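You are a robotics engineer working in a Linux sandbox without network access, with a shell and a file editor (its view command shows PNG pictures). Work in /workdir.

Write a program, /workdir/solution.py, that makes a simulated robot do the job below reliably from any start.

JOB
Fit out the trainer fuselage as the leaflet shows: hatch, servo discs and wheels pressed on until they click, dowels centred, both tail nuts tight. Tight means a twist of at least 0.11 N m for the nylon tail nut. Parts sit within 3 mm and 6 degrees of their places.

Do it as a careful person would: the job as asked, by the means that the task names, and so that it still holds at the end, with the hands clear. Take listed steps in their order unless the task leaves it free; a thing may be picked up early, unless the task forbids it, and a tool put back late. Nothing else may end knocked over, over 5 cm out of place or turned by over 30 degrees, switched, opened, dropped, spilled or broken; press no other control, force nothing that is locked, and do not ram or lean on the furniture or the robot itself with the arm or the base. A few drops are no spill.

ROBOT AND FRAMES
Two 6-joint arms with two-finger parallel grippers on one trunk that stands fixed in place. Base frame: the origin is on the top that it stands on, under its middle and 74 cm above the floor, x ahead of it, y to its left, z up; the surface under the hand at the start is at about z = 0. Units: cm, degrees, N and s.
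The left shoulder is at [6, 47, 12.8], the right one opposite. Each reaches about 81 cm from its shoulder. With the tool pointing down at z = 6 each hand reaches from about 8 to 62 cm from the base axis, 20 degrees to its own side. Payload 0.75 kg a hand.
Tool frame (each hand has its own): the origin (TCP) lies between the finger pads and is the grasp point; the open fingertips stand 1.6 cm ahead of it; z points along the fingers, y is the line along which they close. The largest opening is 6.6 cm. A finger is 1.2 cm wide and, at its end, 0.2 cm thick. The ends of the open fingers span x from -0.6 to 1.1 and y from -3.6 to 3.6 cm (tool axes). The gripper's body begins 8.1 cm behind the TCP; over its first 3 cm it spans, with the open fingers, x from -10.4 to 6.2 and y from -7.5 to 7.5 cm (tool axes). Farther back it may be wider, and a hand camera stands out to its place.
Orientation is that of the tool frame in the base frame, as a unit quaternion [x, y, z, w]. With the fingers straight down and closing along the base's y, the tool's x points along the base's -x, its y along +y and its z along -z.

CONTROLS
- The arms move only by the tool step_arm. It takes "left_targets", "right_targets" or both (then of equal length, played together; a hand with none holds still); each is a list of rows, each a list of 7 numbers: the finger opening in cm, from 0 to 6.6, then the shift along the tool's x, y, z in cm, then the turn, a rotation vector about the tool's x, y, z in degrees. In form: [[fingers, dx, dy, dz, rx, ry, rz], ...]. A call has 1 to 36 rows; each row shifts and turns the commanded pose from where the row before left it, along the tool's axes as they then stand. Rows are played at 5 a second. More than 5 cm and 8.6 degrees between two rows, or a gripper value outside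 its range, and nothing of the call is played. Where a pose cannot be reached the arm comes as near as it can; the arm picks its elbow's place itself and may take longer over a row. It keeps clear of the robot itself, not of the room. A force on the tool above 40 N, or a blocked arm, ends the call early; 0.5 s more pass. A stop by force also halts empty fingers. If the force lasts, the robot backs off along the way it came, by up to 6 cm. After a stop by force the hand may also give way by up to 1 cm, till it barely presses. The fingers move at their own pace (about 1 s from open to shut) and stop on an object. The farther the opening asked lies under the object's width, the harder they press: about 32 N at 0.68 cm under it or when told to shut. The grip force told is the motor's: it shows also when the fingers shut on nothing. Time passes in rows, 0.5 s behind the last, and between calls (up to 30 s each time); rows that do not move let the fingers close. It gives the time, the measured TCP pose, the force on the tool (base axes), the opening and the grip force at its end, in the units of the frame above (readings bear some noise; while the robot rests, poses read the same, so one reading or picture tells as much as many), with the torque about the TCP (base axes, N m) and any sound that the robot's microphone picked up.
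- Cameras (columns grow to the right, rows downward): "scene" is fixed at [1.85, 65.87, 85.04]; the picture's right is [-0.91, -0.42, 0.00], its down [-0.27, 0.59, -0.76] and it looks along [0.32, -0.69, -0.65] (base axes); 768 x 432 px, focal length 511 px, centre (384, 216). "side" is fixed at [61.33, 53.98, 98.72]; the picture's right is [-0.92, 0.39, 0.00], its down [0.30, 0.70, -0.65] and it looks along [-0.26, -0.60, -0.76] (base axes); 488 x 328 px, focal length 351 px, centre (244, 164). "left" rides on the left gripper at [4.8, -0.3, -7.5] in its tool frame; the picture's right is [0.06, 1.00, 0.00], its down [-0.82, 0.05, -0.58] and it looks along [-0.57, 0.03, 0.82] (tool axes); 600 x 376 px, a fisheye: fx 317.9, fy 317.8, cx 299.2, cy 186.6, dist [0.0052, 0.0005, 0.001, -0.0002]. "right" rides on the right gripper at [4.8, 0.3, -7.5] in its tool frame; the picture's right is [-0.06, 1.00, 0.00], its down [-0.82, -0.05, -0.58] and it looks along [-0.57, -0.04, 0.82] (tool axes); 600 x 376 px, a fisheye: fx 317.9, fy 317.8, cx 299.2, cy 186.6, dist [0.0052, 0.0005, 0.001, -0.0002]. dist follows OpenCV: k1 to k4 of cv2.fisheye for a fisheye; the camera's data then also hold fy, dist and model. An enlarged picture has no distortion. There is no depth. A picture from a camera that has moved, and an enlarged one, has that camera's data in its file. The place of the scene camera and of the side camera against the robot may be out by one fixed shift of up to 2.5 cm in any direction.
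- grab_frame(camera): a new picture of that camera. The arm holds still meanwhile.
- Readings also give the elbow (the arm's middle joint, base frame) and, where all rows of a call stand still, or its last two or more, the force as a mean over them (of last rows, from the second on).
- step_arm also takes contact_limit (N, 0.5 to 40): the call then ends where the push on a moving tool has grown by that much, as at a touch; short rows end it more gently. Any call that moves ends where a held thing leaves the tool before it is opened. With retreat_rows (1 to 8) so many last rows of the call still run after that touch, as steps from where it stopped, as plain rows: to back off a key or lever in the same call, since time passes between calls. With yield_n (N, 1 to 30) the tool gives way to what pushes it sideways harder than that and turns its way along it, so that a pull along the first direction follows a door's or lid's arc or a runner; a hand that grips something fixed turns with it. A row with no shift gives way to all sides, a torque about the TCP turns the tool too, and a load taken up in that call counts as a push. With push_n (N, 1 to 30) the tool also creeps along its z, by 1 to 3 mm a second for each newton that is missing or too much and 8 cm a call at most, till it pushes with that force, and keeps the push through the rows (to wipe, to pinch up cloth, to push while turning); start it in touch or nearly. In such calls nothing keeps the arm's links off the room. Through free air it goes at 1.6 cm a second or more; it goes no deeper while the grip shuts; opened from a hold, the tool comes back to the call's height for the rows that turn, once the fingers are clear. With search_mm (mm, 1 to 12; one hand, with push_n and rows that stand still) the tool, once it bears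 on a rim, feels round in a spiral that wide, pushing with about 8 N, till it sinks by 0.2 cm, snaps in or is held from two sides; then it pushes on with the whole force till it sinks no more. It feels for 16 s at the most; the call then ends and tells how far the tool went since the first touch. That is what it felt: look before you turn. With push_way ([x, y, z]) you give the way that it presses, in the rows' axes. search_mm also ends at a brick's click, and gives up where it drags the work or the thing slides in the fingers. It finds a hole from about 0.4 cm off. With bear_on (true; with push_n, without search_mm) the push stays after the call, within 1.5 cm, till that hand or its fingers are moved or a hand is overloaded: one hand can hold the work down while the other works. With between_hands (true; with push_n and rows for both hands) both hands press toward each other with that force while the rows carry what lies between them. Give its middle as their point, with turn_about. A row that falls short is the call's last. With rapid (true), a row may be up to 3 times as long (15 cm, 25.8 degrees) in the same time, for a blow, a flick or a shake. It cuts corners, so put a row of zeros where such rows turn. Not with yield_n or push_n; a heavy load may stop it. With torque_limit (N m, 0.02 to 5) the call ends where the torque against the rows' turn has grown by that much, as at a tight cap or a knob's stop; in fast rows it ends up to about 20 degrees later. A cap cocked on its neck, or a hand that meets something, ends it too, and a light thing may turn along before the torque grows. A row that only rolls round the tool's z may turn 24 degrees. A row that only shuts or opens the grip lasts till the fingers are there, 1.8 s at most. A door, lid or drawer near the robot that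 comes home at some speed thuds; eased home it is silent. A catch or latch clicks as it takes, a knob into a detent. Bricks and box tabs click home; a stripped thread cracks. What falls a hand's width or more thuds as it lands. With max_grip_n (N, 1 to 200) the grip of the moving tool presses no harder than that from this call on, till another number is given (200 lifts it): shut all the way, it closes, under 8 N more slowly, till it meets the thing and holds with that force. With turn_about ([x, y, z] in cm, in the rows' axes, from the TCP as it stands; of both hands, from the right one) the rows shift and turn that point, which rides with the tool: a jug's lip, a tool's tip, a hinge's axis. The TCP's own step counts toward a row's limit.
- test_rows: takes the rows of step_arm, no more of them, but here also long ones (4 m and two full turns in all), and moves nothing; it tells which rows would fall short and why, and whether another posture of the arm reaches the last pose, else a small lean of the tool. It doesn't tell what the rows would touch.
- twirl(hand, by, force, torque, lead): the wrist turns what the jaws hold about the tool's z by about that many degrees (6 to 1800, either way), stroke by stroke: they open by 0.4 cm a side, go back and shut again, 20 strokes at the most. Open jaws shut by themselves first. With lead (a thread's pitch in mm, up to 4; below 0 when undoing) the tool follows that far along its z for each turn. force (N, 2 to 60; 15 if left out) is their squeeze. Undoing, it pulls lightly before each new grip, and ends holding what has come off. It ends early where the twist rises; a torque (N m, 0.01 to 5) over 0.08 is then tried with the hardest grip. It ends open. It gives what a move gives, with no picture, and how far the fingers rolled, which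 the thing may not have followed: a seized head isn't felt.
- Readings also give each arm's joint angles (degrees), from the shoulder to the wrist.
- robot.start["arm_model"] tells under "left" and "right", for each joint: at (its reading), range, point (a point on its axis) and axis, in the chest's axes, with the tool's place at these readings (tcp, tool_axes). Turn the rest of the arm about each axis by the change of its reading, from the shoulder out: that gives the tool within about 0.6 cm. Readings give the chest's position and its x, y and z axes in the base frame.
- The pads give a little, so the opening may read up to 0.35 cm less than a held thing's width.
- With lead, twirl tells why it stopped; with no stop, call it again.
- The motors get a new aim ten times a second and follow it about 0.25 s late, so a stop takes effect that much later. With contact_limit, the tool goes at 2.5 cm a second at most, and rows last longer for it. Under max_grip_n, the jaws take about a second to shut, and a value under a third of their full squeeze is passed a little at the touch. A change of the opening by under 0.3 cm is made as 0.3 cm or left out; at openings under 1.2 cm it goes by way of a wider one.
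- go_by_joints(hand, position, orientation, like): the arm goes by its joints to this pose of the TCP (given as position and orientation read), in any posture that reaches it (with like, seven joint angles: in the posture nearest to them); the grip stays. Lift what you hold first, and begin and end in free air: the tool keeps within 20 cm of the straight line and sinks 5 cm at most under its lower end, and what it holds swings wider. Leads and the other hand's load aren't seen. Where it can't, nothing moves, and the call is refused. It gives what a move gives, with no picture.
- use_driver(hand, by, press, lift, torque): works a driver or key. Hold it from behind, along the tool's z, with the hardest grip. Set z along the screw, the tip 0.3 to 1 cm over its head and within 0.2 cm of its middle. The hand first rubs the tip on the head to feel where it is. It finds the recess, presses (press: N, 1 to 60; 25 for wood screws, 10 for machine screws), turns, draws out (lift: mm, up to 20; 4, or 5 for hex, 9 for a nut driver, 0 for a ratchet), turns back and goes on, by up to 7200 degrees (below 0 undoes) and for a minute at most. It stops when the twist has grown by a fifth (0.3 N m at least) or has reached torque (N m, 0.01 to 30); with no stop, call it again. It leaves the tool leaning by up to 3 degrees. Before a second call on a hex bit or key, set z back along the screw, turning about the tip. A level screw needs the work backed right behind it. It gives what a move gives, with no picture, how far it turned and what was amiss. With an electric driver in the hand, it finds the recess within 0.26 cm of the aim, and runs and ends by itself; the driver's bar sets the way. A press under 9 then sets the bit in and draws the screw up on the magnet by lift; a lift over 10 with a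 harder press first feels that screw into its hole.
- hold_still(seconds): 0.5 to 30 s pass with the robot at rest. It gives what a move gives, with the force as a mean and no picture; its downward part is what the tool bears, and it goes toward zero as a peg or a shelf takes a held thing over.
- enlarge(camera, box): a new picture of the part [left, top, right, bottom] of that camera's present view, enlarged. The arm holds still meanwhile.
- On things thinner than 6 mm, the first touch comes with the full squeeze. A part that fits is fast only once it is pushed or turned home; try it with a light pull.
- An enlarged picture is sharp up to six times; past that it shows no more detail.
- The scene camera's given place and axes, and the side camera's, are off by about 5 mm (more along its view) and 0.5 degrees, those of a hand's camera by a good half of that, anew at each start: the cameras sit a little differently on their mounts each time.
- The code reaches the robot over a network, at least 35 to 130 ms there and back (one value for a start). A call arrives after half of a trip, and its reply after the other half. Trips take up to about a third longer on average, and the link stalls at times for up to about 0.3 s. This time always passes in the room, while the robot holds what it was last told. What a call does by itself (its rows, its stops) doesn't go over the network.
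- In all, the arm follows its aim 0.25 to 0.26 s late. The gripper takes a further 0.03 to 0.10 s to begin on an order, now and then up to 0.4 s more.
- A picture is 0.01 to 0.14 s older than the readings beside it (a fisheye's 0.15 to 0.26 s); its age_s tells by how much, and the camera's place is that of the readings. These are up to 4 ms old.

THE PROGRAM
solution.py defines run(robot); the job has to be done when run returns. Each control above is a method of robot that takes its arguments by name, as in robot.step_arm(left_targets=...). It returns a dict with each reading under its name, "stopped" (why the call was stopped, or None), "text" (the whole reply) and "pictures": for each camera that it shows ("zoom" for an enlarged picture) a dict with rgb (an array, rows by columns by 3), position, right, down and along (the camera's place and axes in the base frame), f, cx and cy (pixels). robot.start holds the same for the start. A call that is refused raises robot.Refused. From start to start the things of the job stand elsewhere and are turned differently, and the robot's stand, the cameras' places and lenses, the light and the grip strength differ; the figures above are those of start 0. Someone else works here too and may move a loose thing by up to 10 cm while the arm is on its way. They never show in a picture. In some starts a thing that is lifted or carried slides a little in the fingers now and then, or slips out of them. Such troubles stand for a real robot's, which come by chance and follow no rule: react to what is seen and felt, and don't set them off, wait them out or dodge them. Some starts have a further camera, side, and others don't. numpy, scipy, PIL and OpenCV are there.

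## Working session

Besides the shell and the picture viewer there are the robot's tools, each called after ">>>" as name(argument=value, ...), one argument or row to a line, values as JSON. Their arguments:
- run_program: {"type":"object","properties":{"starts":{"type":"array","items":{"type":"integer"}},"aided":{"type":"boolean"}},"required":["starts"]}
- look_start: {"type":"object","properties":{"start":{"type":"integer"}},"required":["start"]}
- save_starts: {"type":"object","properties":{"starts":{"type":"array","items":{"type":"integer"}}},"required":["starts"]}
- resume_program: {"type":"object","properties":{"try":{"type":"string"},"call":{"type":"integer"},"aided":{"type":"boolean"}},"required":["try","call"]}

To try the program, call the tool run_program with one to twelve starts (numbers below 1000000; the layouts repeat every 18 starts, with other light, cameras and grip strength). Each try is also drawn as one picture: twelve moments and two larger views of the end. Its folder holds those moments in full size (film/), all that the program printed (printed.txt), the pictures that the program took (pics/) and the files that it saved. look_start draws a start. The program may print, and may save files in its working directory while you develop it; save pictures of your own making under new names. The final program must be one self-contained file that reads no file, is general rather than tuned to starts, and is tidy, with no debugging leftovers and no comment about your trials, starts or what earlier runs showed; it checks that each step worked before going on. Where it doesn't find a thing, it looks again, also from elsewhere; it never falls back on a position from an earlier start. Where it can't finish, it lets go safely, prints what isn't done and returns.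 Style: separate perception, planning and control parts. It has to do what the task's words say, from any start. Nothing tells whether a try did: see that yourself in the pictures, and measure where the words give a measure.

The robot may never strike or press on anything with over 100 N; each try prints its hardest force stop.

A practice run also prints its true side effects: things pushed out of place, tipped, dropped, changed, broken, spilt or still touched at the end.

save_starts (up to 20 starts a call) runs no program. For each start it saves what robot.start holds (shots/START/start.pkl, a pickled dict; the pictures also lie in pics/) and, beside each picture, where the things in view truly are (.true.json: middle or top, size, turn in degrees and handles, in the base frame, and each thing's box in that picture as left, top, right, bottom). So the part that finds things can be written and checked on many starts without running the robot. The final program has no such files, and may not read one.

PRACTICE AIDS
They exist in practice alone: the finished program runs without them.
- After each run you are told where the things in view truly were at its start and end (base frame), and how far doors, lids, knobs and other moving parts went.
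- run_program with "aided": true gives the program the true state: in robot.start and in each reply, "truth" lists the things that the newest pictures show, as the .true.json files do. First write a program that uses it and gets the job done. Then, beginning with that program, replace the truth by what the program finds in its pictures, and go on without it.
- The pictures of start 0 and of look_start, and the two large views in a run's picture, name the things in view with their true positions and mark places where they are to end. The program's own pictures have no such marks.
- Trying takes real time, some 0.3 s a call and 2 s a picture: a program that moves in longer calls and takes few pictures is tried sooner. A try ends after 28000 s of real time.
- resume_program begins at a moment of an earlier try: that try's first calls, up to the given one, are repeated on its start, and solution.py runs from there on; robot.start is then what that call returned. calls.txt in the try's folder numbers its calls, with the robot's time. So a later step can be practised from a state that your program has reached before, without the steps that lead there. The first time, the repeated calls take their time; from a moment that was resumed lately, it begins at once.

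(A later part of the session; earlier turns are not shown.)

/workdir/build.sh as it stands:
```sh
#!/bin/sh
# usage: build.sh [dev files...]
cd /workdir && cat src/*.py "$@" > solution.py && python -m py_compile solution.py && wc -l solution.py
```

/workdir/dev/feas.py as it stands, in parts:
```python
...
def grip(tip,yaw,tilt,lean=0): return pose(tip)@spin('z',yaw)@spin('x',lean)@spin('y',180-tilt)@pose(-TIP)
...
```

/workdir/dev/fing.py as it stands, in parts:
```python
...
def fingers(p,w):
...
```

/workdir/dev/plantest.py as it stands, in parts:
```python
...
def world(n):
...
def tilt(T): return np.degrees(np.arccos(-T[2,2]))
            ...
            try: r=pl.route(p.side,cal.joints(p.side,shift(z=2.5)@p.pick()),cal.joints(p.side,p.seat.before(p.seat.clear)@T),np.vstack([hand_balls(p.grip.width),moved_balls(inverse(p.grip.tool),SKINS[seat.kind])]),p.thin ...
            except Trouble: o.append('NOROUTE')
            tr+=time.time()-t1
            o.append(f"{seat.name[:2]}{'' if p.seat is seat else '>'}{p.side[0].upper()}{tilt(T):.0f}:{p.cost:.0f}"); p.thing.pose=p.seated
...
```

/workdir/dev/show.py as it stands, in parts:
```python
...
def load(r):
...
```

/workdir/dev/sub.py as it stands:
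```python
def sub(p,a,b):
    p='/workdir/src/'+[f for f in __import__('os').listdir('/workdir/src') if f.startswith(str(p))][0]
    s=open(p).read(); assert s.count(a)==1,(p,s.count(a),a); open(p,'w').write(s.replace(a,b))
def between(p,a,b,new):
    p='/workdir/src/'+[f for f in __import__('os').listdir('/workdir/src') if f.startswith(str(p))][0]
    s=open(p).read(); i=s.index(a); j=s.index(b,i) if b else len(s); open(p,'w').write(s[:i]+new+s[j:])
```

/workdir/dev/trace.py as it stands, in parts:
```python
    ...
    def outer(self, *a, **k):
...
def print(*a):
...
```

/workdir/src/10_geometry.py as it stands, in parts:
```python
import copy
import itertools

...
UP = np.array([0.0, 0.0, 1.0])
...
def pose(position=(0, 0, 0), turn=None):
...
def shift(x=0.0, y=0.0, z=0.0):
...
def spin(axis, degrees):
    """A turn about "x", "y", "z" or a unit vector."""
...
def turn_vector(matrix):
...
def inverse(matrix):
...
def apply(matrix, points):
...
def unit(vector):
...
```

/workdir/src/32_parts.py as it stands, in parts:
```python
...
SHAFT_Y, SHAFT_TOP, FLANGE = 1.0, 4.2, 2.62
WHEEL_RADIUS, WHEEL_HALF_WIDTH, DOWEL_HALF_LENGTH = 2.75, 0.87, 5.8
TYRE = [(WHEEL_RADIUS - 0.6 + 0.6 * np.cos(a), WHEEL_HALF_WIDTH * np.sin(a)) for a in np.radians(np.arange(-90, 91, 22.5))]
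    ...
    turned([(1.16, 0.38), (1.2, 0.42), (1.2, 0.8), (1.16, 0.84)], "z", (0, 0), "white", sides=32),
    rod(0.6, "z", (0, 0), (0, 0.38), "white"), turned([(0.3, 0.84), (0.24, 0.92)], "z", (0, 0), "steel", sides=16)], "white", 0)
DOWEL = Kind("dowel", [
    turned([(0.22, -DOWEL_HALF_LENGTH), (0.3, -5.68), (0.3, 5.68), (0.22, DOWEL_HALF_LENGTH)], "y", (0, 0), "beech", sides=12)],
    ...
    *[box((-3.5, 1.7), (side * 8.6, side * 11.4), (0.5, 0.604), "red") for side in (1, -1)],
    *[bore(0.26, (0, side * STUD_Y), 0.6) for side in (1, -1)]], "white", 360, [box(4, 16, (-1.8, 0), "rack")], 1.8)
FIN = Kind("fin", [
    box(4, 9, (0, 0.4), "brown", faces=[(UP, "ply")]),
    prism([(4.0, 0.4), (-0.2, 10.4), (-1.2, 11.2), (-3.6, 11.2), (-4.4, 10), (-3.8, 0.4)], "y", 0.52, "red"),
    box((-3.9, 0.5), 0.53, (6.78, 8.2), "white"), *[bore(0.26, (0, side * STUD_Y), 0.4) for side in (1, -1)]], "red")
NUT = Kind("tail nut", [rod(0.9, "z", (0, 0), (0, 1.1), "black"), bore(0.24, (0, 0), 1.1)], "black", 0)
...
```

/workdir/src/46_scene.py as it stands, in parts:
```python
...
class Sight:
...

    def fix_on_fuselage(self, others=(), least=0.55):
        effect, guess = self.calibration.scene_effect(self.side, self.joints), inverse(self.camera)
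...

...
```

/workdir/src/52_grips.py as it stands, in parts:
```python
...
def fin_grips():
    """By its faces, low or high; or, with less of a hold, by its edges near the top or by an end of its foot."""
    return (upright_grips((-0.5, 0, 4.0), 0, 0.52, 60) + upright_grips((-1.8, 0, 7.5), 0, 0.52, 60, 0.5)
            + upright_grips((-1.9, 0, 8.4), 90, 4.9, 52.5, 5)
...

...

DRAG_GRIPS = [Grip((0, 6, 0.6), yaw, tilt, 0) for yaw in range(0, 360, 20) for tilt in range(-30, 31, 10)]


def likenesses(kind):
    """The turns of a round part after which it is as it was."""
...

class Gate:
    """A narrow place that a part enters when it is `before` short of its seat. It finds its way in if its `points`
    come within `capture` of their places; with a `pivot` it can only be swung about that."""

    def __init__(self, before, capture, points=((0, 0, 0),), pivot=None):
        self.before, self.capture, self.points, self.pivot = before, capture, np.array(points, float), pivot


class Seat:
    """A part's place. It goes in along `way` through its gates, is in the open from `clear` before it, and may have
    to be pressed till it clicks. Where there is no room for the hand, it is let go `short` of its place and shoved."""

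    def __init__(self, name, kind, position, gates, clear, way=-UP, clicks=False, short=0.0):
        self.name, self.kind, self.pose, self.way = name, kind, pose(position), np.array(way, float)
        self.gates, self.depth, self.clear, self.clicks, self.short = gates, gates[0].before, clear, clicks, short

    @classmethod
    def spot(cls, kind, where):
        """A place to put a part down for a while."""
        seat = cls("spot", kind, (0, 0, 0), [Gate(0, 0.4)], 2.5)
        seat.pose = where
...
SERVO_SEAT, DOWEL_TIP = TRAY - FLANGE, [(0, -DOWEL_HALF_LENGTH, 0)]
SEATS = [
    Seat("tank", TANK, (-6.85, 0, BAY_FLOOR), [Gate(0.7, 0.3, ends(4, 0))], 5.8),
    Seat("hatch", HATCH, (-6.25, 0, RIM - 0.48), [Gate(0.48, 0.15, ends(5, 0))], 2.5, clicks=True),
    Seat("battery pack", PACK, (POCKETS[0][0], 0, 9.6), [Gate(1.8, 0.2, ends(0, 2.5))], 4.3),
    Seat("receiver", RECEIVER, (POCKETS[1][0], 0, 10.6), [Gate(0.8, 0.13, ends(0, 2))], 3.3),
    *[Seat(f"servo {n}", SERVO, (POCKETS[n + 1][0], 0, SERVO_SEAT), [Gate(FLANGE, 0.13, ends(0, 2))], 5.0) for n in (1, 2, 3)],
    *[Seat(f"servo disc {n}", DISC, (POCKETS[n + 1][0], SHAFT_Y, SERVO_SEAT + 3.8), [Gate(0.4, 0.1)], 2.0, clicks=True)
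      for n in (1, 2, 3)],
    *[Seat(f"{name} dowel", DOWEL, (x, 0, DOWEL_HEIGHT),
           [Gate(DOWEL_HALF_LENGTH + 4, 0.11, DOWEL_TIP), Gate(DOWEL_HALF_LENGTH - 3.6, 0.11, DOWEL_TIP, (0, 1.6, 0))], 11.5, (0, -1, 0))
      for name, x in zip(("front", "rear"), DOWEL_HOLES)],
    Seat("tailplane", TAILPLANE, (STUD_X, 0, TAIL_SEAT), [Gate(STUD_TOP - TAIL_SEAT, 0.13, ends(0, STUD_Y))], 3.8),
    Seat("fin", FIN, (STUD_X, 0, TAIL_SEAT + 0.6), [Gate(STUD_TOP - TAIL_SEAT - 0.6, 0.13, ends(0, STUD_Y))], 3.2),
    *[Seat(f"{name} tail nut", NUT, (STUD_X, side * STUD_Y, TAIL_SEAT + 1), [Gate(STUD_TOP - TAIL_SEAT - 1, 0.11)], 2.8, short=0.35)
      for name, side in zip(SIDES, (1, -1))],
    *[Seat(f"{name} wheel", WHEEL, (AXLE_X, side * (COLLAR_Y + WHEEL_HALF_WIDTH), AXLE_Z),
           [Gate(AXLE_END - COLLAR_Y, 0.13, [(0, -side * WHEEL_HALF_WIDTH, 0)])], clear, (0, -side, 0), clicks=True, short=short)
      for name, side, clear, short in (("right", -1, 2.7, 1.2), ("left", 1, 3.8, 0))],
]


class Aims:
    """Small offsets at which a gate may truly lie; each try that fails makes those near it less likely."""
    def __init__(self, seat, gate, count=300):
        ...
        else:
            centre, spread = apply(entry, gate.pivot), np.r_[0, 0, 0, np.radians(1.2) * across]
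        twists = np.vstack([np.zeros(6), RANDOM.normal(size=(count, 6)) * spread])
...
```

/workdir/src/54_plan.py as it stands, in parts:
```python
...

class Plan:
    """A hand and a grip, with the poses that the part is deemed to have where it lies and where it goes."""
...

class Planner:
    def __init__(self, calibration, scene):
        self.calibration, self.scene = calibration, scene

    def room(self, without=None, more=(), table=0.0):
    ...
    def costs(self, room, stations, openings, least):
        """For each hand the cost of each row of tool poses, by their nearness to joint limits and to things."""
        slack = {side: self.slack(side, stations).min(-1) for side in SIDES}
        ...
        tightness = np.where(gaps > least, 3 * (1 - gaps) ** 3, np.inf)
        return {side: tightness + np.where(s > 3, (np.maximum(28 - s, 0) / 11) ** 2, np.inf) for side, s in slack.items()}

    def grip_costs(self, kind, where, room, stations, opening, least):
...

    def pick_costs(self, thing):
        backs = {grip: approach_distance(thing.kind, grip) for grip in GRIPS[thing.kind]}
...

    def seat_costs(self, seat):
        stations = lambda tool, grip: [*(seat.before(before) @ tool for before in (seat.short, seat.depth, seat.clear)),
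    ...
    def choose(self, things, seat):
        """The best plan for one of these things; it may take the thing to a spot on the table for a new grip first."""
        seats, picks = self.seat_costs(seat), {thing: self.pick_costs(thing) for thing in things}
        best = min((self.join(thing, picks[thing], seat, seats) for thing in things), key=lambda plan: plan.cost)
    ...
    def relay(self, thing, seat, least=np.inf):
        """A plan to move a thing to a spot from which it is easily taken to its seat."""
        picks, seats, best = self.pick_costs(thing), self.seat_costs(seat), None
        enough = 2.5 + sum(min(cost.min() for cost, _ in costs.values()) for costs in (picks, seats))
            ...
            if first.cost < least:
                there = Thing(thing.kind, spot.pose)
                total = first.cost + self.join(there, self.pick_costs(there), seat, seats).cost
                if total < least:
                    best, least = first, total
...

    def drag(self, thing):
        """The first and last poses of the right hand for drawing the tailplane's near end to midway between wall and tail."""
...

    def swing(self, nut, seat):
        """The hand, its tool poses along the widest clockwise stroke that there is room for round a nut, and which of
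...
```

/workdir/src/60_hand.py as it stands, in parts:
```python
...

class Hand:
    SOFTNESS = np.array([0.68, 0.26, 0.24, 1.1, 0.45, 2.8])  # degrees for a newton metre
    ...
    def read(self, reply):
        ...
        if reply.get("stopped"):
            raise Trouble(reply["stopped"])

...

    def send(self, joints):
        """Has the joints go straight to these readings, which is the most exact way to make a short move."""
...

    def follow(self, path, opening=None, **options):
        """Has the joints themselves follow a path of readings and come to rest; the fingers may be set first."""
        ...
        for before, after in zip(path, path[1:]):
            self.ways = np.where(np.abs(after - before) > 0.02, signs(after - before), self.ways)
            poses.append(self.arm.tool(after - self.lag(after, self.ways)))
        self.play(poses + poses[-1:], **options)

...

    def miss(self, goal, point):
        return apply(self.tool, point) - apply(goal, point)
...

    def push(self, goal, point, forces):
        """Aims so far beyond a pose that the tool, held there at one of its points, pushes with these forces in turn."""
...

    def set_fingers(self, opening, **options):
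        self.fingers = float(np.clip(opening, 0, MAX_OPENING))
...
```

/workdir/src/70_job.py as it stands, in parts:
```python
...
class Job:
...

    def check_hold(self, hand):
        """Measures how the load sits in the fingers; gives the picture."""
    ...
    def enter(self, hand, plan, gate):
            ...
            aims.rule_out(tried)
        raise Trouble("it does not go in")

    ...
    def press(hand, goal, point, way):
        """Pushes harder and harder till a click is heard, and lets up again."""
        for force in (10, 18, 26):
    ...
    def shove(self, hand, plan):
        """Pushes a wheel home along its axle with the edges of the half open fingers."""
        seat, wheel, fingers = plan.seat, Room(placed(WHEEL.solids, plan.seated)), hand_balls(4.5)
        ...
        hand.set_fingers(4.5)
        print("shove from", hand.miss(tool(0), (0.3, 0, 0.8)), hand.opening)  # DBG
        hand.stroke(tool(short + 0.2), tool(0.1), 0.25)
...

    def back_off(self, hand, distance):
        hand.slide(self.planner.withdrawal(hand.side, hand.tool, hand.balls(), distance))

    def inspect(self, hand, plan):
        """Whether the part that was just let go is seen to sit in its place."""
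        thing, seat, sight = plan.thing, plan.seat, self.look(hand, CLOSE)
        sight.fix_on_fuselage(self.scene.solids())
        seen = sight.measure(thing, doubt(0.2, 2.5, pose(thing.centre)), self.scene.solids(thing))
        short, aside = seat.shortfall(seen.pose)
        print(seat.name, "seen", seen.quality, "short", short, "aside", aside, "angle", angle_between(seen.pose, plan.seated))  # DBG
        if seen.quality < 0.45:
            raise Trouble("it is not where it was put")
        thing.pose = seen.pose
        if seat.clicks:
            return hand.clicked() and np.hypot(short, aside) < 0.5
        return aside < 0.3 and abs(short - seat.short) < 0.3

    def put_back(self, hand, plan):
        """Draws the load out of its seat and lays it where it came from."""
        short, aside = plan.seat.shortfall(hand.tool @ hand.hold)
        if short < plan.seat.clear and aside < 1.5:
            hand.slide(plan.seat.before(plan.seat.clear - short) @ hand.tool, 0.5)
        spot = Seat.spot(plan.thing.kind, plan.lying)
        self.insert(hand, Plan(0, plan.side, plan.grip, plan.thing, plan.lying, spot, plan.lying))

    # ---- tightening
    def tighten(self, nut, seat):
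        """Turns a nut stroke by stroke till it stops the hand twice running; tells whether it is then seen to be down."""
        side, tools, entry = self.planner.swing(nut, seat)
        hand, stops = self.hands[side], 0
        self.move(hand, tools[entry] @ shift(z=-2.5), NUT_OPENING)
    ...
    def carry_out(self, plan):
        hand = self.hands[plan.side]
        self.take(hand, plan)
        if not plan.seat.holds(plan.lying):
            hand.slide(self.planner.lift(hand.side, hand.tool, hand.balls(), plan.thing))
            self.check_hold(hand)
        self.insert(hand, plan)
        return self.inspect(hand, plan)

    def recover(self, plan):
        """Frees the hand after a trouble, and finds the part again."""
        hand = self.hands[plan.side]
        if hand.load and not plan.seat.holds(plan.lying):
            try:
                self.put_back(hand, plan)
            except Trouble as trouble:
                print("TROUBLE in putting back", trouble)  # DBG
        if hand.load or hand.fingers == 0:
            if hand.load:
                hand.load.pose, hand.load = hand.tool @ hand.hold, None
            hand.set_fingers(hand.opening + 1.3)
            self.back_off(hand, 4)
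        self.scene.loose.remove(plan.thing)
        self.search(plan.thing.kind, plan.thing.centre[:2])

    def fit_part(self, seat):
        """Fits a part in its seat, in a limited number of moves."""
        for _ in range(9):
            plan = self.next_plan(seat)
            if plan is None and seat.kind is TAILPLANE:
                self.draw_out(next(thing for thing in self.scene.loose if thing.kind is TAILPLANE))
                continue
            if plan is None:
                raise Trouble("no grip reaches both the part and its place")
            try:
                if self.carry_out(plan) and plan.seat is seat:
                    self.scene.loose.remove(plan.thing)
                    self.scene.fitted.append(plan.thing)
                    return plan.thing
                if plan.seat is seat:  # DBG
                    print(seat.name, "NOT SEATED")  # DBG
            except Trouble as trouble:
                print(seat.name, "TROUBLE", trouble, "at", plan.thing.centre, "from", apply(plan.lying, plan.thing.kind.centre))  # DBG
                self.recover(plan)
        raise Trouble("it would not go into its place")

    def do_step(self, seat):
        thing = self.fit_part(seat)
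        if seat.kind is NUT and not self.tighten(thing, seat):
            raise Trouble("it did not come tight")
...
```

```bash
cd /workdir; cp -r src /tmp/src_bak_025; cat > /tmp/ed.py <<'E'
exec(open('/workdir/dev/sub.py').read())
# ---- parts
sub(32,'"y", 0.52, "red"),\n    box((-3.9, 0.5), 0.53, (6.78, 8.2), "white")','"y", FIN_THICKNESS, "red"),\n    box((-3.9, 0.5), FIN_THICKNESS + 0.01, (6.72, 8.18), "white"),\n   ')
sub(32,'WHEEL_RADIUS, WHEEL_HALF_WIDTH, DOWEL_HALF_LENGTH = 2.75, 0.87, 5.8','WHEEL_RADIUS, WHEEL_HALF_WIDTH, DOWEL_HALF_LENGTH, FIN_THICKNESS, RIB_Y = 2.75, 0.87, 5.8, 0.6, 6.8')
sub(32,'"white", 360, [box(4, 16, (-1.8, 0), "rack")], 1.8)','"white", 360,\n    [box(7, (side * RIB_Y - 0.5, side * RIB_Y + 0.5), (-1.8, 0), "rack") for side in (1, -1)] + [box(7, 14, (-1.8, -1.5), "rack")], 1.8)')
s=open('/workdir/src/32_parts.py').read().replace('"white"),\n   , *[bore','"white"),\n    *[bore'); open('/workdir/src/32_parts.py','w').write(s)
# ---- grips
sub(52,'upright_grips((-0.5, 0, 4.0), 0, 0.52, 60) + upright_grips((-1.8, 0, 7.5), 0, 0.52, 60, 0.5)','upright_grips((-0.5, 0, 4.0), 0, FIN_THICKNESS, 60) + upright_grips((-1.8, 0, 7.5), 0, FIN_THICKNESS, 60, 0.5)')
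between(52,'\n\nDRAG_GRIPS','def likenesses','''GRIPS = {kind: [grip for grip in grips if Room(kind.solids).gap(moved_balls(grip.tool, BODY_BALLS), 1) > 0.4]
         for kind, grips in GRIPS.items()}
POKES = [Grip((0, 0, 0), yaw, tilt, 0) for yaw in range(0, 360, 30) for tilt in range(-40, 41, 10)]


''')
between(52,'class Gate:','    @classmethod','''class Gate:
    """A narrow place that a part enters when it is `before` short of its seat. It finds its way in if its `points`
    come within `capture` of their places; with a `pivot` it can only be swung about that."""

    def __init__(self, before, capture, points=((0, 0, 0),), pivot=None):
        self.before, self.capture, self.points, self.pivot = before, capture, np.array(points, float), pivot


class Seat:
    """A part's place. It is in the open from `clear` before it, goes in along `way` through a gate and perhaps a
    `second` one, and may have to be pressed till it clicks. It is let go `short` of its place."""

    def __init__(self, name, kind, position, gate, clear, way=-UP, clicks=False, short=0.0, second=None):
        self.name, self.kind, self.pose, self.way = name, kind, pose(position), np.array(way, float)
        self.gate, self.second, self.depth, self.clear, self.clicks, self.short = gate, second, gate.before, clear, clicks, short

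''')
sub(52,'[Gate(0, 0.4)], 2.5)','Gate(0, 0.4), 2.5)')
between(52,'SEATS = [','class Aims','''SEATS = [
    Seat("tank", TANK, (-6.85, 0, BAY_FLOOR), Gate(0.7, 0.3, ends(4, 0)), 5.8),
    Seat("hatch", HATCH, (-6.25, 0, RIM - 0.48), Gate(0.48, 0.15, ends(5, 0)), 2.5, clicks=True),
    Seat("battery pack", PACK, (POCKETS[0][0], 0, 9.6), Gate(1.8, 0.2, ends(0, 2.5)), 4.3),
    Seat("receiver", RECEIVER, (POCKETS[1][0], 0, 10.6), Gate(0.8, 0.13, ends(0, 2)), 3.3),
    *[Seat(f"servo {n}", SERVO, (POCKETS[n + 1][0], 0, SERVO_SEAT), Gate(FLANGE, 0.13, ends(0, 2)), 5.0) for n in (1, 2, 3)],
    *[Seat(f"servo disc {n}", DISC, (POCKETS[n + 1][0], SHAFT_Y, SERVO_SEAT + 3.8), Gate(0.4, 0.1), 2.0, clicks=True)
      for n in (1, 2, 3)],
    *[Seat(f"{name} dowel", DOWEL, (x, 0, DOWEL_HEIGHT), Gate(DOWEL_HALF_LENGTH + 4, 0.11, DOWEL_TIP), 11.5, (0, -1, 0),
           second=Gate(DOWEL_HALF_LENGTH - 3.6, 0.11, DOWEL_TIP, (0, 1.6, 0))) for name, x in zip(("front", "rear"), DOWEL_HOLES)],
    Seat("tailplane", TAILPLANE, (STUD_X, 0, TAIL_SEAT), Gate(STUD_TOP - TAIL_SEAT, 0.13, ends(0, STUD_Y)), 3.8),
    Seat("fin", FIN, (STUD_X, 0, TAIL_SEAT + 0.6), Gate(STUD_TOP - TAIL_SEAT - 0.6, 0.13, ends(0, STUD_Y)), 3.2),
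    *[Seat(f"{name} tail nut", NUT, (STUD_X, side * STUD_Y, TAIL_SEAT + 1), Gate(STUD_TOP - TAIL_SEAT - 1, 0.11), 2.8, short=0.35)
      for name, side in zip(SIDES, (1, -1))],
    *[Seat(f"{name} wheel", WHEEL, (AXLE_X, side * (COLLAR_Y + WHEEL_HALF_WIDTH), AXLE_Z),
           Gate(AXLE_END - COLLAR_Y, 0.13, [(0, -side * WHEEL_HALF_WIDTH, 0)]), clear, (0, -side, 0), clicks=True, short=short)
      for name, side, clear, short in (("right", -1, 2.7, 1.2), ("left", 1, 3.8, 0))],
]


''')
sub(52,'np.r_[0, 0, 0, np.radians(1.2) * across]','np.radians(1.2) * np.eye(6)[5]')
# ---- planner
sub(54,'        self.calibration, self.scene = calibration, scene\n','        self.calibration, self.scene, self.setbacks = calibration, scene, []\n')
sub(54,'''        """For each hand the cost of each row of tool poses, by their nearness to joint limits and to things."""''',
 '''        """For each hand the cost of each row of tool poses, by their nearness to joint limits, things and setbacks."""''')
sub(54,'''        return {side: tightness + np.where(s > 3, (np.maximum(28 - s, 0) / 11) ** 2, np.inf) for side, s in slack.items()}
''','''        costs = {side: tightness + np.where(s > 3, (np.maximum(28 - s, 0) / 11) ** 2, np.inf) for side, s in slack.items()}
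        for side, tool in self.setbacks:
            costs[side] += 3 * np.exp(-np.sum(((stations[:, 0] - tool) * [2, 2, 2, 0.25]) ** 2, axis=(1, 2)))
        return costs
''')
between(54,'    def pick_costs','    def seat_costs','''    def pick_costs(self, thing, where):
        backs = {grip: approach_distance(thing.kind, grip) for grip in GRIPS[thing.kind]}
        stations = lambda tool, grip: [tool, tool @ shift(z=-1.5), tool @ shift(z=-backs[grip]), shift(z=3) @ tool]
        return self.grip_costs(thing.kind, where, self.room(thing, table=-0.8), stations, lambda grip: grip.open, 0.1)

''')
sub(54,'{thing: self.pick_costs(thing) for thing in things}','{thing: self.pick_costs(thing, thing.pose) for thing in things}')
sub(54,'picks, seats, best = self.pick_costs(thing), self','picks, seats, best = self.pick_costs(thing, thing.pose), self')
sub(54,'''                there = Thing(thing.kind, spot.pose)
                total = first.cost + self.join(there, self.pick_costs(there), seat, seats).cost
''','''                total = first.cost + self.join(thing, self.pick_costs(thing, spot.pose), seat, seats).cost
''')
between(54,'    def drag(','    def swing(','''    def nudge(self, thing, seat):
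        """How the right hand's shut fingertips can swing one end of the tailplane round on its stand, to where there is
        room to grip it: their first and last poses, and the pose that the tailplane is then due to have."""
        seats, room, plate, options = self.seat_costs(seat), self.room(thing), Room(thing.solids()), []
        for end, distance in itertools.product((1, -1), (-3.2, -2.4, -1.6, 1.6, 2.4, 3.2)):
            turn = spin("z", -end * np.degrees(distance / (RIB_Y + 10)))
            there = thing.pose @ shift(y=-end * RIB_Y) @ turn @ shift(y=end * RIB_Y)
            options.append((self.join(thing, self.pick_costs(thing, there), seat, seats).cost + 0.5 * abs(distance), end, distance, there))
        for cost, end, distance, there in sorted(options, key=lambda option: option[0]):
            way, stations = np.sign(distance) * thing.pose[:3, 0], []
            for poke in POKES:
                tool = thing.pose @ shift(0, 10 * end, -0.1) @ poke.tool
                touch = pose(-touching_distance(plate, tool, hand_balls(0), way) * way) @ tool
                stations.append([pose(-0.6 * way) @ touch, pose(abs(distance) * way) @ touch, pose(3 * UP - 0.6 * way) @ touch])
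            costs = self.costs(room, np.array(stations), np.zeros(len(POKES)), 0.2)["right"] + [poke.cost for poke in POKES]
            if np.isfinite(cost + costs.min()):
                return *stations[costs.argmin()][:2], there
        raise Trouble("it lies where no hand can get at it")

''')
sub(54,'class Planner:','''def touching_distance(room, tool, balls, way):
    """How far back along a way a tool has to be for it only just to touch something."""
    return next((back for back in np.arange(8, 0, -0.05) if room.gap(moved_balls(pose(-back * way) @ tool, balls), 0.1) <= 0), 0) + 0.05


class Planner:''')
# ---- hand
between(60,'    def send(','    def follow(','''    def order(self, control, **arguments):
        try:
            self.read(control(**arguments))
        except self.robot.Refused:
            self.command = read_pose(self.reply, self.side)
            raise Trouble("out of reach")

    def send(self, joints):
        """Has the joints go straight to these readings, which is the most exact way to make a short move."""
        self.command = self.arm.tool(joints - self.lag(joints, self.ways))
        self.order(self.robot.go_by_joints, hand=self.side, position=self.command[:3, 3].tolist(),
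                   orientation=Rotation.from_matrix(self.command[:3, :3]).as_quat().tolist(), like=self.reply[self.side + "_joint angles"])

    def play(self, poses, **options):
        """Sends poses (as the robot reads them) in rows."""
        rows = []
        for goal in poses:
            start = self.command
            count = int(max(np.linalg.norm(goal[:3, 3] - start[:3, 3]) / 4.8, angle_between(start, goal) / 8.3)) + 1
            for n in range(1, count + 1):
                step, self.command = inverse(self.command) @ blend(start, goal, n / count), blend(start, goal, n / count)
                rows.append([float(v) for v in (self.fingers, *step[:3, 3], *np.degrees(turn_vector(step)))])
        for first in range(0, len(rows), 36):
            self.order(self.robot.step_arm, **{self.side + "_targets": rows[first:first + 36]}, **options)
            if "out of reach" in self.reply["text"]:
                self.command = read_pose(self.reply, self.side)
                raise Trouble("out of reach")

    def turn_to(self, before, after):
        self.ways = np.where(np.abs(after - before) > 0.02, signs(after - before), self.ways)

''')
sub(60,'            self.ways = np.where(np.abs(after - before) > 0.02, signs(after - before), self.ways)\n            poses','            self.turn_to(before, after)\n            poses')
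between(60,'    def push(','    def set_fingers','''    def push(self, goals, point, forces):
        """Aims so far beyond poses that the tool, held there at one of its points, pushes with these forces in turn."""
        path, poses = self.calibration.joints(self.side, np.broadcast_to(goals, (len(forces), 4, 4))), []
        if np.isnan(path).any():
            raise Trouble("out of reach")
        for before, joints, force in zip([path[0], *path], path, forces @ self.calibration.fuselage[:3, :3].T):
            self.turn_to(before, joints)
            torque = np.r_[force, np.cross(apply(self.arm.tool(joints), point), force)] @ np.degrees(self.arm.twists(joints)) / 100
            poses.append(self.arm.tool(joints - self.lag(joints, self.ways) + self.SOFTNESS * torque))
        self.play(poses)

    def wiggle(self, goal, point, way, force):
        """Pushes along `way` while nudging the tool round and round, so that friction does not keep it from giving way."""
        nudges = circling(way, np.array([0, 2, 4, 4, 4, 4, 4, 3, 1.5, 0, 0]), 72)
        here, onward = self.calibration.joints(self.side, np.array([goal, pose(0.2 * way) @ goal]))
        self.ways = np.nan_to_num(np.tanh((onward - here) / 0.1))
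        self.push(goal, point, np.outer(np.minimum(1, 0.4 + 0.2 * np.arange(11)), force * way) + nudges)

    def rub(self, goal, point, way, force, reach):
        """Slides the tool round in a widening spiral, and back to its middle, while it pushes along `way`."""
        moves = circling(way, reach * np.r_[0, np.linspace(0.25, 1, 31), 0.6, 0.3, 0, 0], 30)
        self.push(np.array([pose(move) @ goal for move in moves]), point, np.outer(np.ones(len(moves)), force * way))

''')
sub(60,'class Hand:','''def circling(way, sizes, step):
    """Vectors of these sizes across a way, each turned on by `step` degrees."""
    first, turns = unit(np.cross(way, [1, 0, 0])), np.radians(step * np.arange(len(sizes)))
    return sizes[:, None] * (np.outer(np.cos(turns), first) + np.outer(np.sin(turns), np.cross(way, first)))


class Hand:''')
sub(46,'others=(), least=0.55)','others=(), least=0.45)')
E
python /tmp/ed.py && sed -n 48,58p src/32_parts.py
```

```text
    prism(mirrored([(4.0, 0), (1.8, 12), (0.6, 13), (-2.8, 13), (-3.6, 12.2)]), "z", (0, 0.6), "white"),
    *[box((-3.5, 1.7), (side * 8.6, side * 11.4), (0.5, 0.604), "red") for side in (1, -1)],
    *[bore(0.26, (0, side * STUD_Y), 0.6) for side in (1, -1)]], "white", 360,
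    [box(7, (side * RIB_Y - 0.5, side * RIB_Y + 0.5), (-1.8, 0), "rack") for side in (1, -1)] + [box(7, 14, (-1.8, -1.5), "rack")], 1.8)
FIN = Kind("fin", [
    box(4, 9, (0, 0.4), "brown", faces=[(UP, "ply")]),
    prism([(4.0, 0.4), (-0.2, 10.4), (-1.2, 11.2), (-3.6, 11.2), (-4.4, 10), (-3.8, 0.4)], "y", FIN_THICKNESS, "red"),
    box((-3.9, 0.5), FIN_THICKNESS + 0.01, (6.72, 8.18), "white"),
    *[bore(0.26, (0, side * STUD_Y), 0.4) for side in (1, -1)]], "red")
NUT = Kind("tail nut", [rod(0.9, "z", (0, 0), (0, 1.1), "black"), bore(0.24, (0, 0), 1.1)], "black", 0)
WHEEL = Kind("wheel", [
```

```bash
cd /workdir; cat > src/65_insert.py <<'E'


# ======================================================================================================
# CONTROL: putting a part in
# ======================================================================================================
class Insertion:
    """Brings the load of a hand home. Distances are reckoned back from the part's place, against the seat's way."""

    def __init__(self, job, hand, plan):
        self.job, self.hand, self.plan, self.seat, self.way = job, hand, plan, plan.seat, plan.seat.way
        self.offset, hand.sounds = np.eye(4), ""

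    def tool(self, before):
        return self.offset @ self.seat.before(before) @ self.plan.seated @ inverse(self.hand.hold)

    @property
    def point(self):
        return self.hand.hold[:3, 3]

    @property
    def short(self):
        return -self.hand.miss(self.tool(0), self.point) @ self.way

    def carry_out(self):
        hand, seat = self.hand, self.seat
        if not seat.holds(hand.tool @ hand.hold):
            self.job.move(hand, self.tool(seat.clear))
            self.job.take_bearings(hand)
            self.enter(seat.gate)
        if seat.second and self.short > seat.second.before - 0.6:
            self.thread(seat.second)
        if seat.depth > 0.6:
            self.advance(seat.short)
        for _ in range(4):
            if seat.second and 0.06 < abs(self.short) < 1:
                hand.creep(self.tool(-0.5 * self.short), np.sign(self.short) * self.way, 0)
        print(seat.name, "short", self.short, hand.sounds)  # DBG
        if seat.clicks and not seat.short and not hand.clicked():
            self.press(self.tool(self.short), self.point)
        self.let_go()

    def enter(self, gate):
        """Finds the way through a gate, aiming a little differently each time that it fails."""
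        hand, seat, aims = self.hand, self.seat, Aims(self.seat, gate)
        points = apply(inverse(self.plan.seated) @ seat.pose, gate.points)
        misses = lambda: hand.miss(self.tool(gate.before), apply(hand.hold, points))
        for attempt in range(8):
            self.offset = aims.best()
            for _ in range(3):
                for before, trust in ((1.6, 0), (1.1, 1), (0.65, 0.7)):
                    hand.creep(self.tool(gate.before), self.way, before, trust, seat.clear - gate.before)
                self.job.take_bearings(hand)
                hand.creep(self.tool(gate.before), self.way, 0.25)
                if np.linalg.norm(np.cross(misses().mean(0), self.way)) < 0.8 * gate.capture:
                    break
            self.offset = globals().get("MISAIM", lambda s, a: np.eye(4))(seat, attempt) @ self.offset  # DBG
            hand.creep(self.tool(gate.before), self.way, -0.15)
            tried, tip = hand.tool @ hand.hold @ inverse(seat.before(gate.before) @ self.plan.seated), apply(hand.hold, points.mean(0))
            print(seat.name, "try", attempt, "miss", misses().mean(0))  # DBG
            if gate.before < 0.6:
                if not seat.clicks or self.snap_on(tip, 0.4 + 0.04 * attempt):
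                    return
            else:
                hand.creep(self.tool(gate.before), self.way, -0.55)
                for last in (False, True):
                    if min(misses() @ self.way) > 0.3:
                        self.job.take_bearings(hand)
                    if min(misses() @ self.way) > 0.3:
                        return
                    if not last:
                        hand.wiggle(self.tool(self.short), tip, self.way, 5)
                        hand.creep(self.tool(gate.before), self.way, -0.7)
                        print("wiggled", misses().mean(0))  # DBG
            aims.rule_out(tried)
        raise Trouble("it does not go in")

    def snap_on(self, tip, most):
        """Feels a shallow part into its seat, and presses it only if it has sunk to less than `most` short."""
        hand, entered = self.hand, self.seat.depth - 0.15
        hand.wiggle(self.tool(entered), tip, self.way, 4)
        print("light", hand.miss(self.tool(0), tip), hand.sounds)  # DBG
        if self.short > entered + 0.05:
            hand.rub(self.tool(self.short - 0.05), tip, self.way, 3, 0.26)
            hand.wiggle(self.tool(entered), tip, self.way, 4)
            print("rubbed", hand.miss(self.tool(0), tip), hand.sounds)  # DBG
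        if self.short < most:
            self.press(self.tool(self.short), tip)
        if self.short < -0.3 and not hand.clicked():
            raise Trouble("it found nothing to hold it")
        return hand.clicked()

    def press(self, goal, point):
        """Pushes harder and harder till a click is heard, and lets up again."""
        for share in (0.45, 0.72, 1):
            try:
                if not self.hand.clicked():
                    self.hand.wiggle(goal, point, self.way, share * self.seat.clicks)
                    print("press", share, self.hand.miss(goal, point), self.hand.reply[self.hand.side + "_force"], self.hand.sounds)  # DBG
            except Stopped:
                print("press stopped", share, self.hand.reply["stopped"], self.hand.miss(goal, point), self.hand.sounds)  # DBG
                break
        self.hand.push(goal, point, np.outer([4, 0, 0], self.way))

    def advance(self, end):
        """Goes on in short strokes for as long as the load follows; tells whether it got to the end."""
        for _ in range(8):
            now = self.short
            if now < end + 0.15:
                break
            goal = max(now - 1.5, end - 0.05)
            self.hand.stroke(self.tool(now), self.tool(goal))
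            if self.short > goal + 0.3:
                self.hand.wiggle(self.tool(self.short), self.point, self.way, 5)
                print("stuck", now, goal, self.short)  # DBG
            if self.short > now - 0.1:
                break
        return self.short < end + 0.3

    def thread(self, gate):
        """Finds the second hole for a rod that is through the first. The rod tips in the fingers as the hand rises and
        sinks, so its end is rubbed up and down the far wall."""
        hand, aims = self.hand, Aims(self.seat, gate)
        self.advance(gate.before + 0.9)
        for attempt in range(6):
            self.offset = aims.best()
            hand.stroke(hand.tool, self.tool(gate.before + 1.2))
            self.job.take_bearings(hand, measure_hold=False)
            hand.stroke(hand.tool, self.tool(gate.before - 0.65), 0.3)
            wall = self.short
            print("thread", attempt, hand.miss(self.tool(gate.before), self.point))  # DBG
            for rise in np.interp(np.arange(1, 25), (0, 6, 18, 24), (0, -0.42, 0.42, 0)) if wall > gate.before - 0.4 else ():
                hand.step(shift(z=rise) @ self.tool(wall - 0.5))
                print("  scan", round(rise, 2), hand.miss(self.tool(gate.before), self.point), hand.reply[hand.side + "_force"])  # DBG
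                if self.short < wall - 0.28:
                    break
            if self.short < max(wall - 0.28, gate.before - 0.4):
                self.offset = shift(z=hand.miss(self.tool(self.short), self.point)[2]) @ self.offset
                if self.advance(gate.before - 1.1):
                    return
            aims.rule_out(self.offset)
        raise Trouble("it does not find the second hole")

    def let_go(self):
        hand, plan = self.hand, self.plan
        plan.thing.pose, hand.load = hand.tool @ hand.hold, None
        hand.set_fingers(plan.grip.loose)
        if self.seat.clicks and self.seat.short and not hand.clicked():
            self.shove()
        self.job.back_off(hand, approach_distance(self.seat.kind, plan.grip))

    def shove(self):
        """Pushes a wheel home along its axle with the edges of the half open fingers."""
        hand, plan, seat = self.hand, self.plan, self.seat
        edge = touching_distance(Room(placed(WHEEL.solids, plan.seated)), plan.put(), hand_balls(4.5), self.way)
        tool, short = lambda before: seat.before(edge + before) @ plan.put(), seat.shortfall(plan.thing.pose)[0]
        hand.slide(tool(short + 0.2), 0.4)
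        hand.set_fingers(4.5)
        print("shove from", hand.miss(tool(0), (0.3, 0, 0.8)), hand.opening)  # DBG
        hand.stroke(tool(short + 0.2), tool(0.1), 0.25)
        print("shoved", edge, short, hand.miss(tool(0), (0.3, 0, 0.8)), hand.sounds)  # DBG
        self.press(tool(0.1), (0.5, 0, 0.8))
        plan.thing.pose = plan.seated
        hand.slide(tool(0.7), 0.4)
E
cat > /tmp/ed.py <<'E'
exec(open('/workdir/dev/sub.py').read())
sub(54,'class Plan:','class Stopped(Trouble):\n    """The robot ended a move early."""\n\n\nclass Plan:')
sub(60,'raise Trouble(reply["stopped"])','raise Stopped(reply["stopped"])')
sub(60,'    def miss(self','''    def step(self, goal):
        """Goes on to a pose close to the one last aimed at."""
        joints = self.calibration.joints(self.side, goal)
        if np.isnan(joints).any():
            raise Trouble("out of reach")
        self.turn_to(self.aim, joints)
        self.send(joints)

    def miss(self''')
sub(60,'        self.command = self.arm.tool(joints - self.lag(joints, self.ways))\n','        self.aim, self.command = joints, self.arm.tool(joints - self.lag(joints, self.ways))\n')
sub(60,'        self.play(poses + poses[-1:], **options)','        self.aim = path[-1]\n        self.play(poses + poses[-1:], **options)')
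sub(52,'2.5, clicks=True)','2.5, clicks=32)')
sub(52,'2.0, clicks=True)','2.0, clicks=29)')
sub(52,'clicks=True, short=short)','clicks=24, short=short)')
sub(52,'clicks=False, short=0.0','clicks=0, short=0.0')
sub(52,'and may have to be pressed till it clicks. It is let go `short` of its place.','and may have to be pressed, with up to `clicks` newtons, till it clicks. It is let go `short` of its place.')
between(70,'    def check_hold','    def back_off','''    def check_hold(self, hand, measure=True):
        """Takes a picture and measures in it how the load sits in the fingers."""
        sight, kind, others = self.look(hand, CLOSE), hand.load.kind, self.scene.solids(hand.load)
        tip = shift(0.3, 0, 1.2)
        if measure:
            held = sight.measure_held(kind, hand.hold, doubt(0.15, 2.5, tip), others)
            for enough, along, about in ((0.85, 0.5, 8), (0.5, 1.0, 20)):
                if held.quality < enough:
                    slid = sight.measure_held(kind, hand.hold, doubt([along, 0.1, along], [2.5, about, 2.5], tip), others)
                    held = slid if slid.quality > max(held.quality + 0.06, 0.5) else held
            if held.quality < 0.33:
                raise Trouble("it is not in the hand as it was")
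            hand.hold = held.pose
        sight.carried = placed(kind.solids, hand.hold)
        return sight

    def make_room(self, thing, seat):
        """Swings the tailplane round on its stand, to where the hand has room to grip it."""
        hand = self.hands["right"]
        self.move(hand, shift(z=3) @ self.planner.nudge(thing, seat)[0], 3)
        self.locate(hand, thing)
        start, goal, due = self.planner.nudge(thing, seat)
        self.move(hand, shift(z=3) @ start, 0)
        for before, trust in (*APPROACH, (0, 0.5)):
            hand.creep(start, -UP, before, trust)
        print("nudging", thing.pose[:3, 3], heading(thing.pose), start[:3, 3], start[:3, 2], hand.miss(start, (0.3, 0, 1.6)))  # DBG
        hand.stroke(start, goal, 0.3)
        thing.pose = due
        hand.stroke(goal, blend(goal, start, 0.25))
        hand.slide(shift(z=4) @ hand.tool)
        hand.set_fingers(3)
        self.locate(hand, thing)
        print("dragged to", thing.pose[:3, 3], heading(thing.pose), "due", due[:3, 3], heading(due))  # DBG

    # ---- putting in
    def take_bearings(self, hand, measure_hold=True):
        self.check_hold(hand, measure_hold).fix_on_fuselage(self.scene.solids(hand.load))

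''')
between(70,'    def inspect(','    # ---- tightening','''    def inspect(self, hand, plan):
        """Whether the part that was just let go is seen to sit in its place."""
        thing, seat, sight = plan.thing, plan.seat, self.look(hand, CLOSE)
        sight.fix_on_fuselage(self.scene.solids())
        leeway = doubt(0.2, 2.5, pose(thing.centre))
        if seat.second:
            thing.pose = seat.before(seat.shortfall(thing.pose)[0]) @ plan.seated
            leeway = doubt(0.03 + 0.35 * np.abs(seat.way), 0.4, pose(thing.centre))
        seen = sight.measure(thing, leeway, self.scene.solids(thing))
        short, aside = seat.shortfall(seen.pose)
        print(seat.name, "seen", seen.quality, "short", short, "aside", aside, "angle", angle_between(seen.pose, plan.seated))  # DBG
        if seen.quality < 0.45:
            raise Trouble("it is not where it was put")
        thing.pose = seen.pose
        if seat.clicks:
            return hand.clicked() and np.hypot(short, aside) < 0.6
        return aside < 0.3 and abs(short - seat.short) < (0.2 if seat.second else 0.3)

    def put_back(self, hand, plan):
        """Draws the load out of its seat and lays it where it came from."""
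        short, aside = plan.seat.shortfall(hand.tool @ hand.hold)
        if short < plan.seat.clear and aside < 1.5:
            hand.slide(plan.seat.before(plan.seat.clear - short) @ hand.tool, 0.5)
        spot = Seat.spot(plan.thing.kind, plan.lying)
        Insertion(self, hand, Plan(0, plan.side, plan.grip, plan.thing, plan.lying, spot, plan.lying)).carry_out()

''')
sub(70,'            except Trouble:\n                stops += 1','            except Stopped:\n                stops += 1')
sub(70,'        self.insert(hand, plan)\n','        Insertion(self, hand, plan).carry_out()\n')
between(70,'    def recover(','    def do_step','''    def recover(self, plan):
        """Frees the hand after a trouble, and finds the part again; tells whether it is in its place after all."""
        hand, thing = self.hands[plan.side], plan.thing
        self.planner.setbacks.append((plan.side, plan.put() if hand.load else plan.pick()))
        if hand.load and not plan.seat.holds(plan.lying) and not hand.clicked():
            with contextlib.suppress(Trouble):
                self.put_back(hand, plan)
        if hand.load or hand.fingers < hand.opening or hand.fingers == 0:
            if hand.load:
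                thing.pose, hand.load = hand.tool @ hand.hold, None
            hand.set_fingers(hand.opening + 1.3)
            self.back_off(hand, 4)
        if plan.seat.holds(thing.pose):
            with contextlib.suppress(Trouble):
                return self.inspect(hand, plan)
        self.scene.loose.remove(thing)
        self.search(thing.kind, thing.centre[:2])
        return False

    def fit_part(self, seat):
        """Fits a part in its seat, in a limited number of moves."""
        for _ in range(9):
            plan = self.next_plan(seat)
            if plan is None and seat.kind is TAILPLANE:
                self.make_room(next(thing for thing in self.scene.loose if thing.kind is TAILPLANE), seat)
                continue
            if plan is None:
                raise Trouble("no grip reaches both the part and its place")
            try:
                placed_well = self.carry_out(plan)
            except Trouble as trouble:
                print(seat.name, "TROUBLE", trouble, "at", plan.thing.centre, "from", apply(plan.lying, plan.thing.kind.centre))  # DBG
                placed_well = self.recover(plan)
            if placed_well and plan.seat is seat:
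                plan.thing.pose = plan.seated
                self.scene.loose.remove(plan.thing)
                self.scene.fitted.append(plan.thing)
                return plan.thing
            if plan.seat is seat:  # DBG
                print(seat.name, "NOT SEATED")  # DBG
        raise Trouble("it would not go into its place")

''')
sub(70,'        hand = self.hands[plan.side]\n        self.take(hand, plan)','        hand = self.hands[plan.side]\n        hand.sounds = ""\n        self.take(hand, plan)')
sub(10,'import copy\n','import contextlib\nimport copy\n')
E
python /tmp/ed.py; ./build.sh; cat > /tmp/tp.py <<'E'
exec(open('/workdir/dev/plantest.py').read().split("if __name__")[0])
print({k.name:len(g) for k,g in GRIPS.items()})
for n in (1,2,6,8,9,13):
    cal,sc,pl=world(n)
    t=[t for t in sc.loose if t.kind is TAILPLANE][0]; t0=time.time()
    a,b,due=pl.nudge(t,SEATS[12]); t1=time.time()-t0; was=t.pose; t.pose=due; p=pl.choose([t],SEATS[12]); sh=apply(inverse(cal.fuselage),cal.arms['right'].shoulder)
    print(n,was[:2,3],round(heading(was)),'->',due[:2,3],round(heading(due)),'poke',a[:3,3],b[:3,3],'z',a[:3,2],'x',a[:3,0],cal.joints('right',a).round(),f'{t1:.1f}s',round(p.cost,1),p.pick()[:3,3].round(1),round(tilt(p.pick())),'r',round(np.linalg.norm((p.pick()[:3,3]-sh)[:2]),1))
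E
timeout 550 python /tmp/tp.py
```

```text
2122 solution.py
{'tank': 26, 'hatch': 48, 'battery pack': 26, 'receiver': 26, 'servo': 26, 'servo disc': 18, 'dowel': 7, 'tailplane': 80, 'fin': 118, 'tail nut': 25, 'wheel': 15}Traceback (most recent call last):
  File "/tmp/tp.py", line 6, in <module>
    a,b,due=pl.nudge(t,SEATS[12]); t1=time.time()-t0; was=t.pose; t.pose=due; p=pl.choose([t],SEATS[12]); sh=apply(inverse(cal.fuselage),cal.arms['right'].shoulder)
            ~~~~~~~~^^^^^^^^^^^^^
  File "/workdir/src/54_plan.py", line 158, in nudge
    raise Trouble("it lies where no hand can get at it")
Trouble: it lies where no hand can get at it
```

```bash
cd /workdir; cat > /tmp/tp2.py <<'E'
exec(open('/workdir/dev/plantest.py').read().split("if __name__")[0])
for n in (1,2,6,8,9,13):
    cal,sc,pl=world(n); self=pl; seat=SEATS[12]
    thing=[t for t in sc.loose if t.kind is TAILPLANE][0]
    seats, room, plate, options = self.seat_costs(seat), self.room(thing), Room(thing.solids()), []
    print(n,'seat',[ (round(float(c),1)) for c in seats['right'][0] if np.isfinite(c)][:30])
    for end, distance in itertools.product((1, -1), (-3.2, -2.4, -1.6, 1.6, 2.4, 3.2)):
        turn = spin("z", -end * np.degrees(distance / (RIB_Y + 10)))
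        there = thing.pose @ shift(y=-end * RIB_Y) @ turn @ shift(y=end * RIB_Y)
        c=self.join(thing, self.pick_costs(thing, there), seat, seats).cost
        if not np.isfinite(c): continue
        way, stations = np.sign(distance) * thing.pose[:3, 0], []
        for poke in POKES:
            tool = thing.pose @ shift(0, 10 * end, -0.1) @ poke.tool
            touch = pose(-touching_distance(plate, tool, hand_balls(0), way) * way) @ tool
            stations.append([pose(-0.6 * way) @ touch, pose(abs(distance) * way) @ touch, pose(3 * UP - 0.6 * way) @ touch])
        st=np.array(stations); sl=self.slack('right',st).min(-1); gaps=np.array([min(room.hand_gap(t,0,1) for t in s) for s in st])
        i=np.argmax(np.minimum(sl/10,gaps))
        print('  ',end,distance,round(c,1),'best',sl[i].round(),gaps[i].round(2),st[i,0][:3,3],st[i,0][:3,2],st[i,0][:3,0],(sl>3).sum(),(gaps>.2).sum())
E
timeout 550 python /tmp/tp2.py
```

```text
1 seat [5.3, 5.2, 0.5, 0.7, 0.0, 0.0, 0.0, 0.0, 0.0, 0.0, 0.8, 0.7, 0.0, 0.0, 0.3, 0.2, 4.6, 4.6, 0.5, 0.6, 0.0, 0.0, 0.0, 0.0, 0.0, 0.0, 1.1, 1.0, 0.0, 0.0]
2 seat [1.4, 1.4, 2.5, 2.5, 3.3, 3.3, 0.5, 0.6, 0.0, 0.0, 0.4, 0.4, 1.4, 1.5, 3.0, 3.0, 3.8, 3.8, 5.7, 5.2, 0.0, 0.0, 0.2, 0.1, 1.6, 1.7, 2.3, 2.3, 3.2, 3.2]
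   1 2.4 2.1 best 11.0 0.65 [-73.96  15.64   2.94] [-0.5   0.03 -0.87] [-0.86  0.05  0.5 ] 79 3
   1 3.2 0.9 best 11.0 0.65 [-73.96  15.64   2.94] [-0.5   0.03 -0.87] [-0.86  0.05  0.5 ] 75 3
   -1 3.2 7.7 best 43.0 -0.4 [-75.01  -4.34   2.94] [-0.5   0.03 -0.87] [-0.86  0.05  0.5 ] 70 0
6 seat [1.4, 1.4, 2.5, 2.5, 3.3, 3.3, 0.5, 0.6, 0.0, 0.0, 0.4, 0.4, 1.4, 1.5, 3.0, 3.0, 3.8, 3.8, 5.7, 5.2, 0.0, 0.0, 0.2, 0.1, 1.7, 1.7, 2.3, 2.3, 3.2, 3.2]
   1 3.2 2.3 best 12.0 -0.18 [-74.72  15.65   2.94] [-0.5   0.05 -0.87] [-0.86  0.09  0.5 ] 77 0
8 seat [1.4, 1.4, 2.5, 2.5, 3.3, 3.3, 0.5, 0.6, 0.0, 0.0, 0.4, 0.4, 1.4, 1.5, 3.0, 3.0, 3.8, 3.8, 5.7, 5.2, 0.0, 0.0, 0.2, 0.1, 1.6, 1.7, 2.3, 2.3, 3.2, 3.2]
   1 1.6 3.1 best 19.0 0.89 [-73.75  17.99   2.73] [-0.52  0.38 -0.77] [-0.62  0.45  0.64] 72 2
   1 2.4 1.1 best 19.0 0.85 [-73.75  17.99   2.73] [-0.52  0.38 -0.77] [-0.62  0.45  0.64] 71 2
   1 3.2 0.8 best 19.0 0.65 [-73.75  17.99   2.73] [-0.52  0.38 -0.77] [-0.62  0.45  0.64] 69 2
   -1 3.2 2.6 best 47.0 -0.75 [-75.56  -1.3    2.73] [-0.64  0.07 -0.77] [-0.76  0.08  0.64] 74 0
9 seat [2.9, 2.9, 4.6, 4.6, 0.8, 1.0, 0.0, 0.0, 0.0, 0.0, 0.0, 0.0, 0.2, 0.1, 0.0, 0.0, 0.1, 0.1, 2.8, 2.8, 4.5, 4.5, 0.7, 0.9, 0.0, 0.0, 0.0, 0.0, 0.0, 0.0]
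   1 2.4 2.5 best 35.0 -0.11 [-74.79   5.6    2.94] [-0.5   0.   -0.87] [-0.87  0.    0.5 ] 89 0
   1 3.2 0.4 best 35.0 -0.11 [-74.79   5.6    2.94] [-0.5   0.   -0.87] [-0.87  0.    0.5 ] 89 0
   -1 3.2 2.6 best 28.0 -0.44 [-75.46 -13.77   2.73] [-0.56 -0.32 -0.77] [-0.66 -0.38  0.64] 69 0
13 seat [1.4, 1.4, 2.5, 2.5, 3.3, 3.3, 0.5, 0.6, 0.0, 0.0, 0.4, 0.4, 1.4, 1.5, 3.0, 3.0, 3.8, 3.8, 5.7, 5.2, 0.0, 0.0, 0.2, 0.1, 1.6, 1.7, 2.3, 2.3, 3.2, 3.2]
   1 -3.2 0.8 best 9.0 0.48 [-59.05   5.22   3.12] [-0.34 -0.55 -0.77] [ 0.41  0.65 -0.64] 98 5
   1 -2.4 3.6 best 10.0 0.48 [-59.05   5.22   3.12] [-0.34 -0.55 -0.77] [ 0.41  0.65 -0.64] 99 6
```

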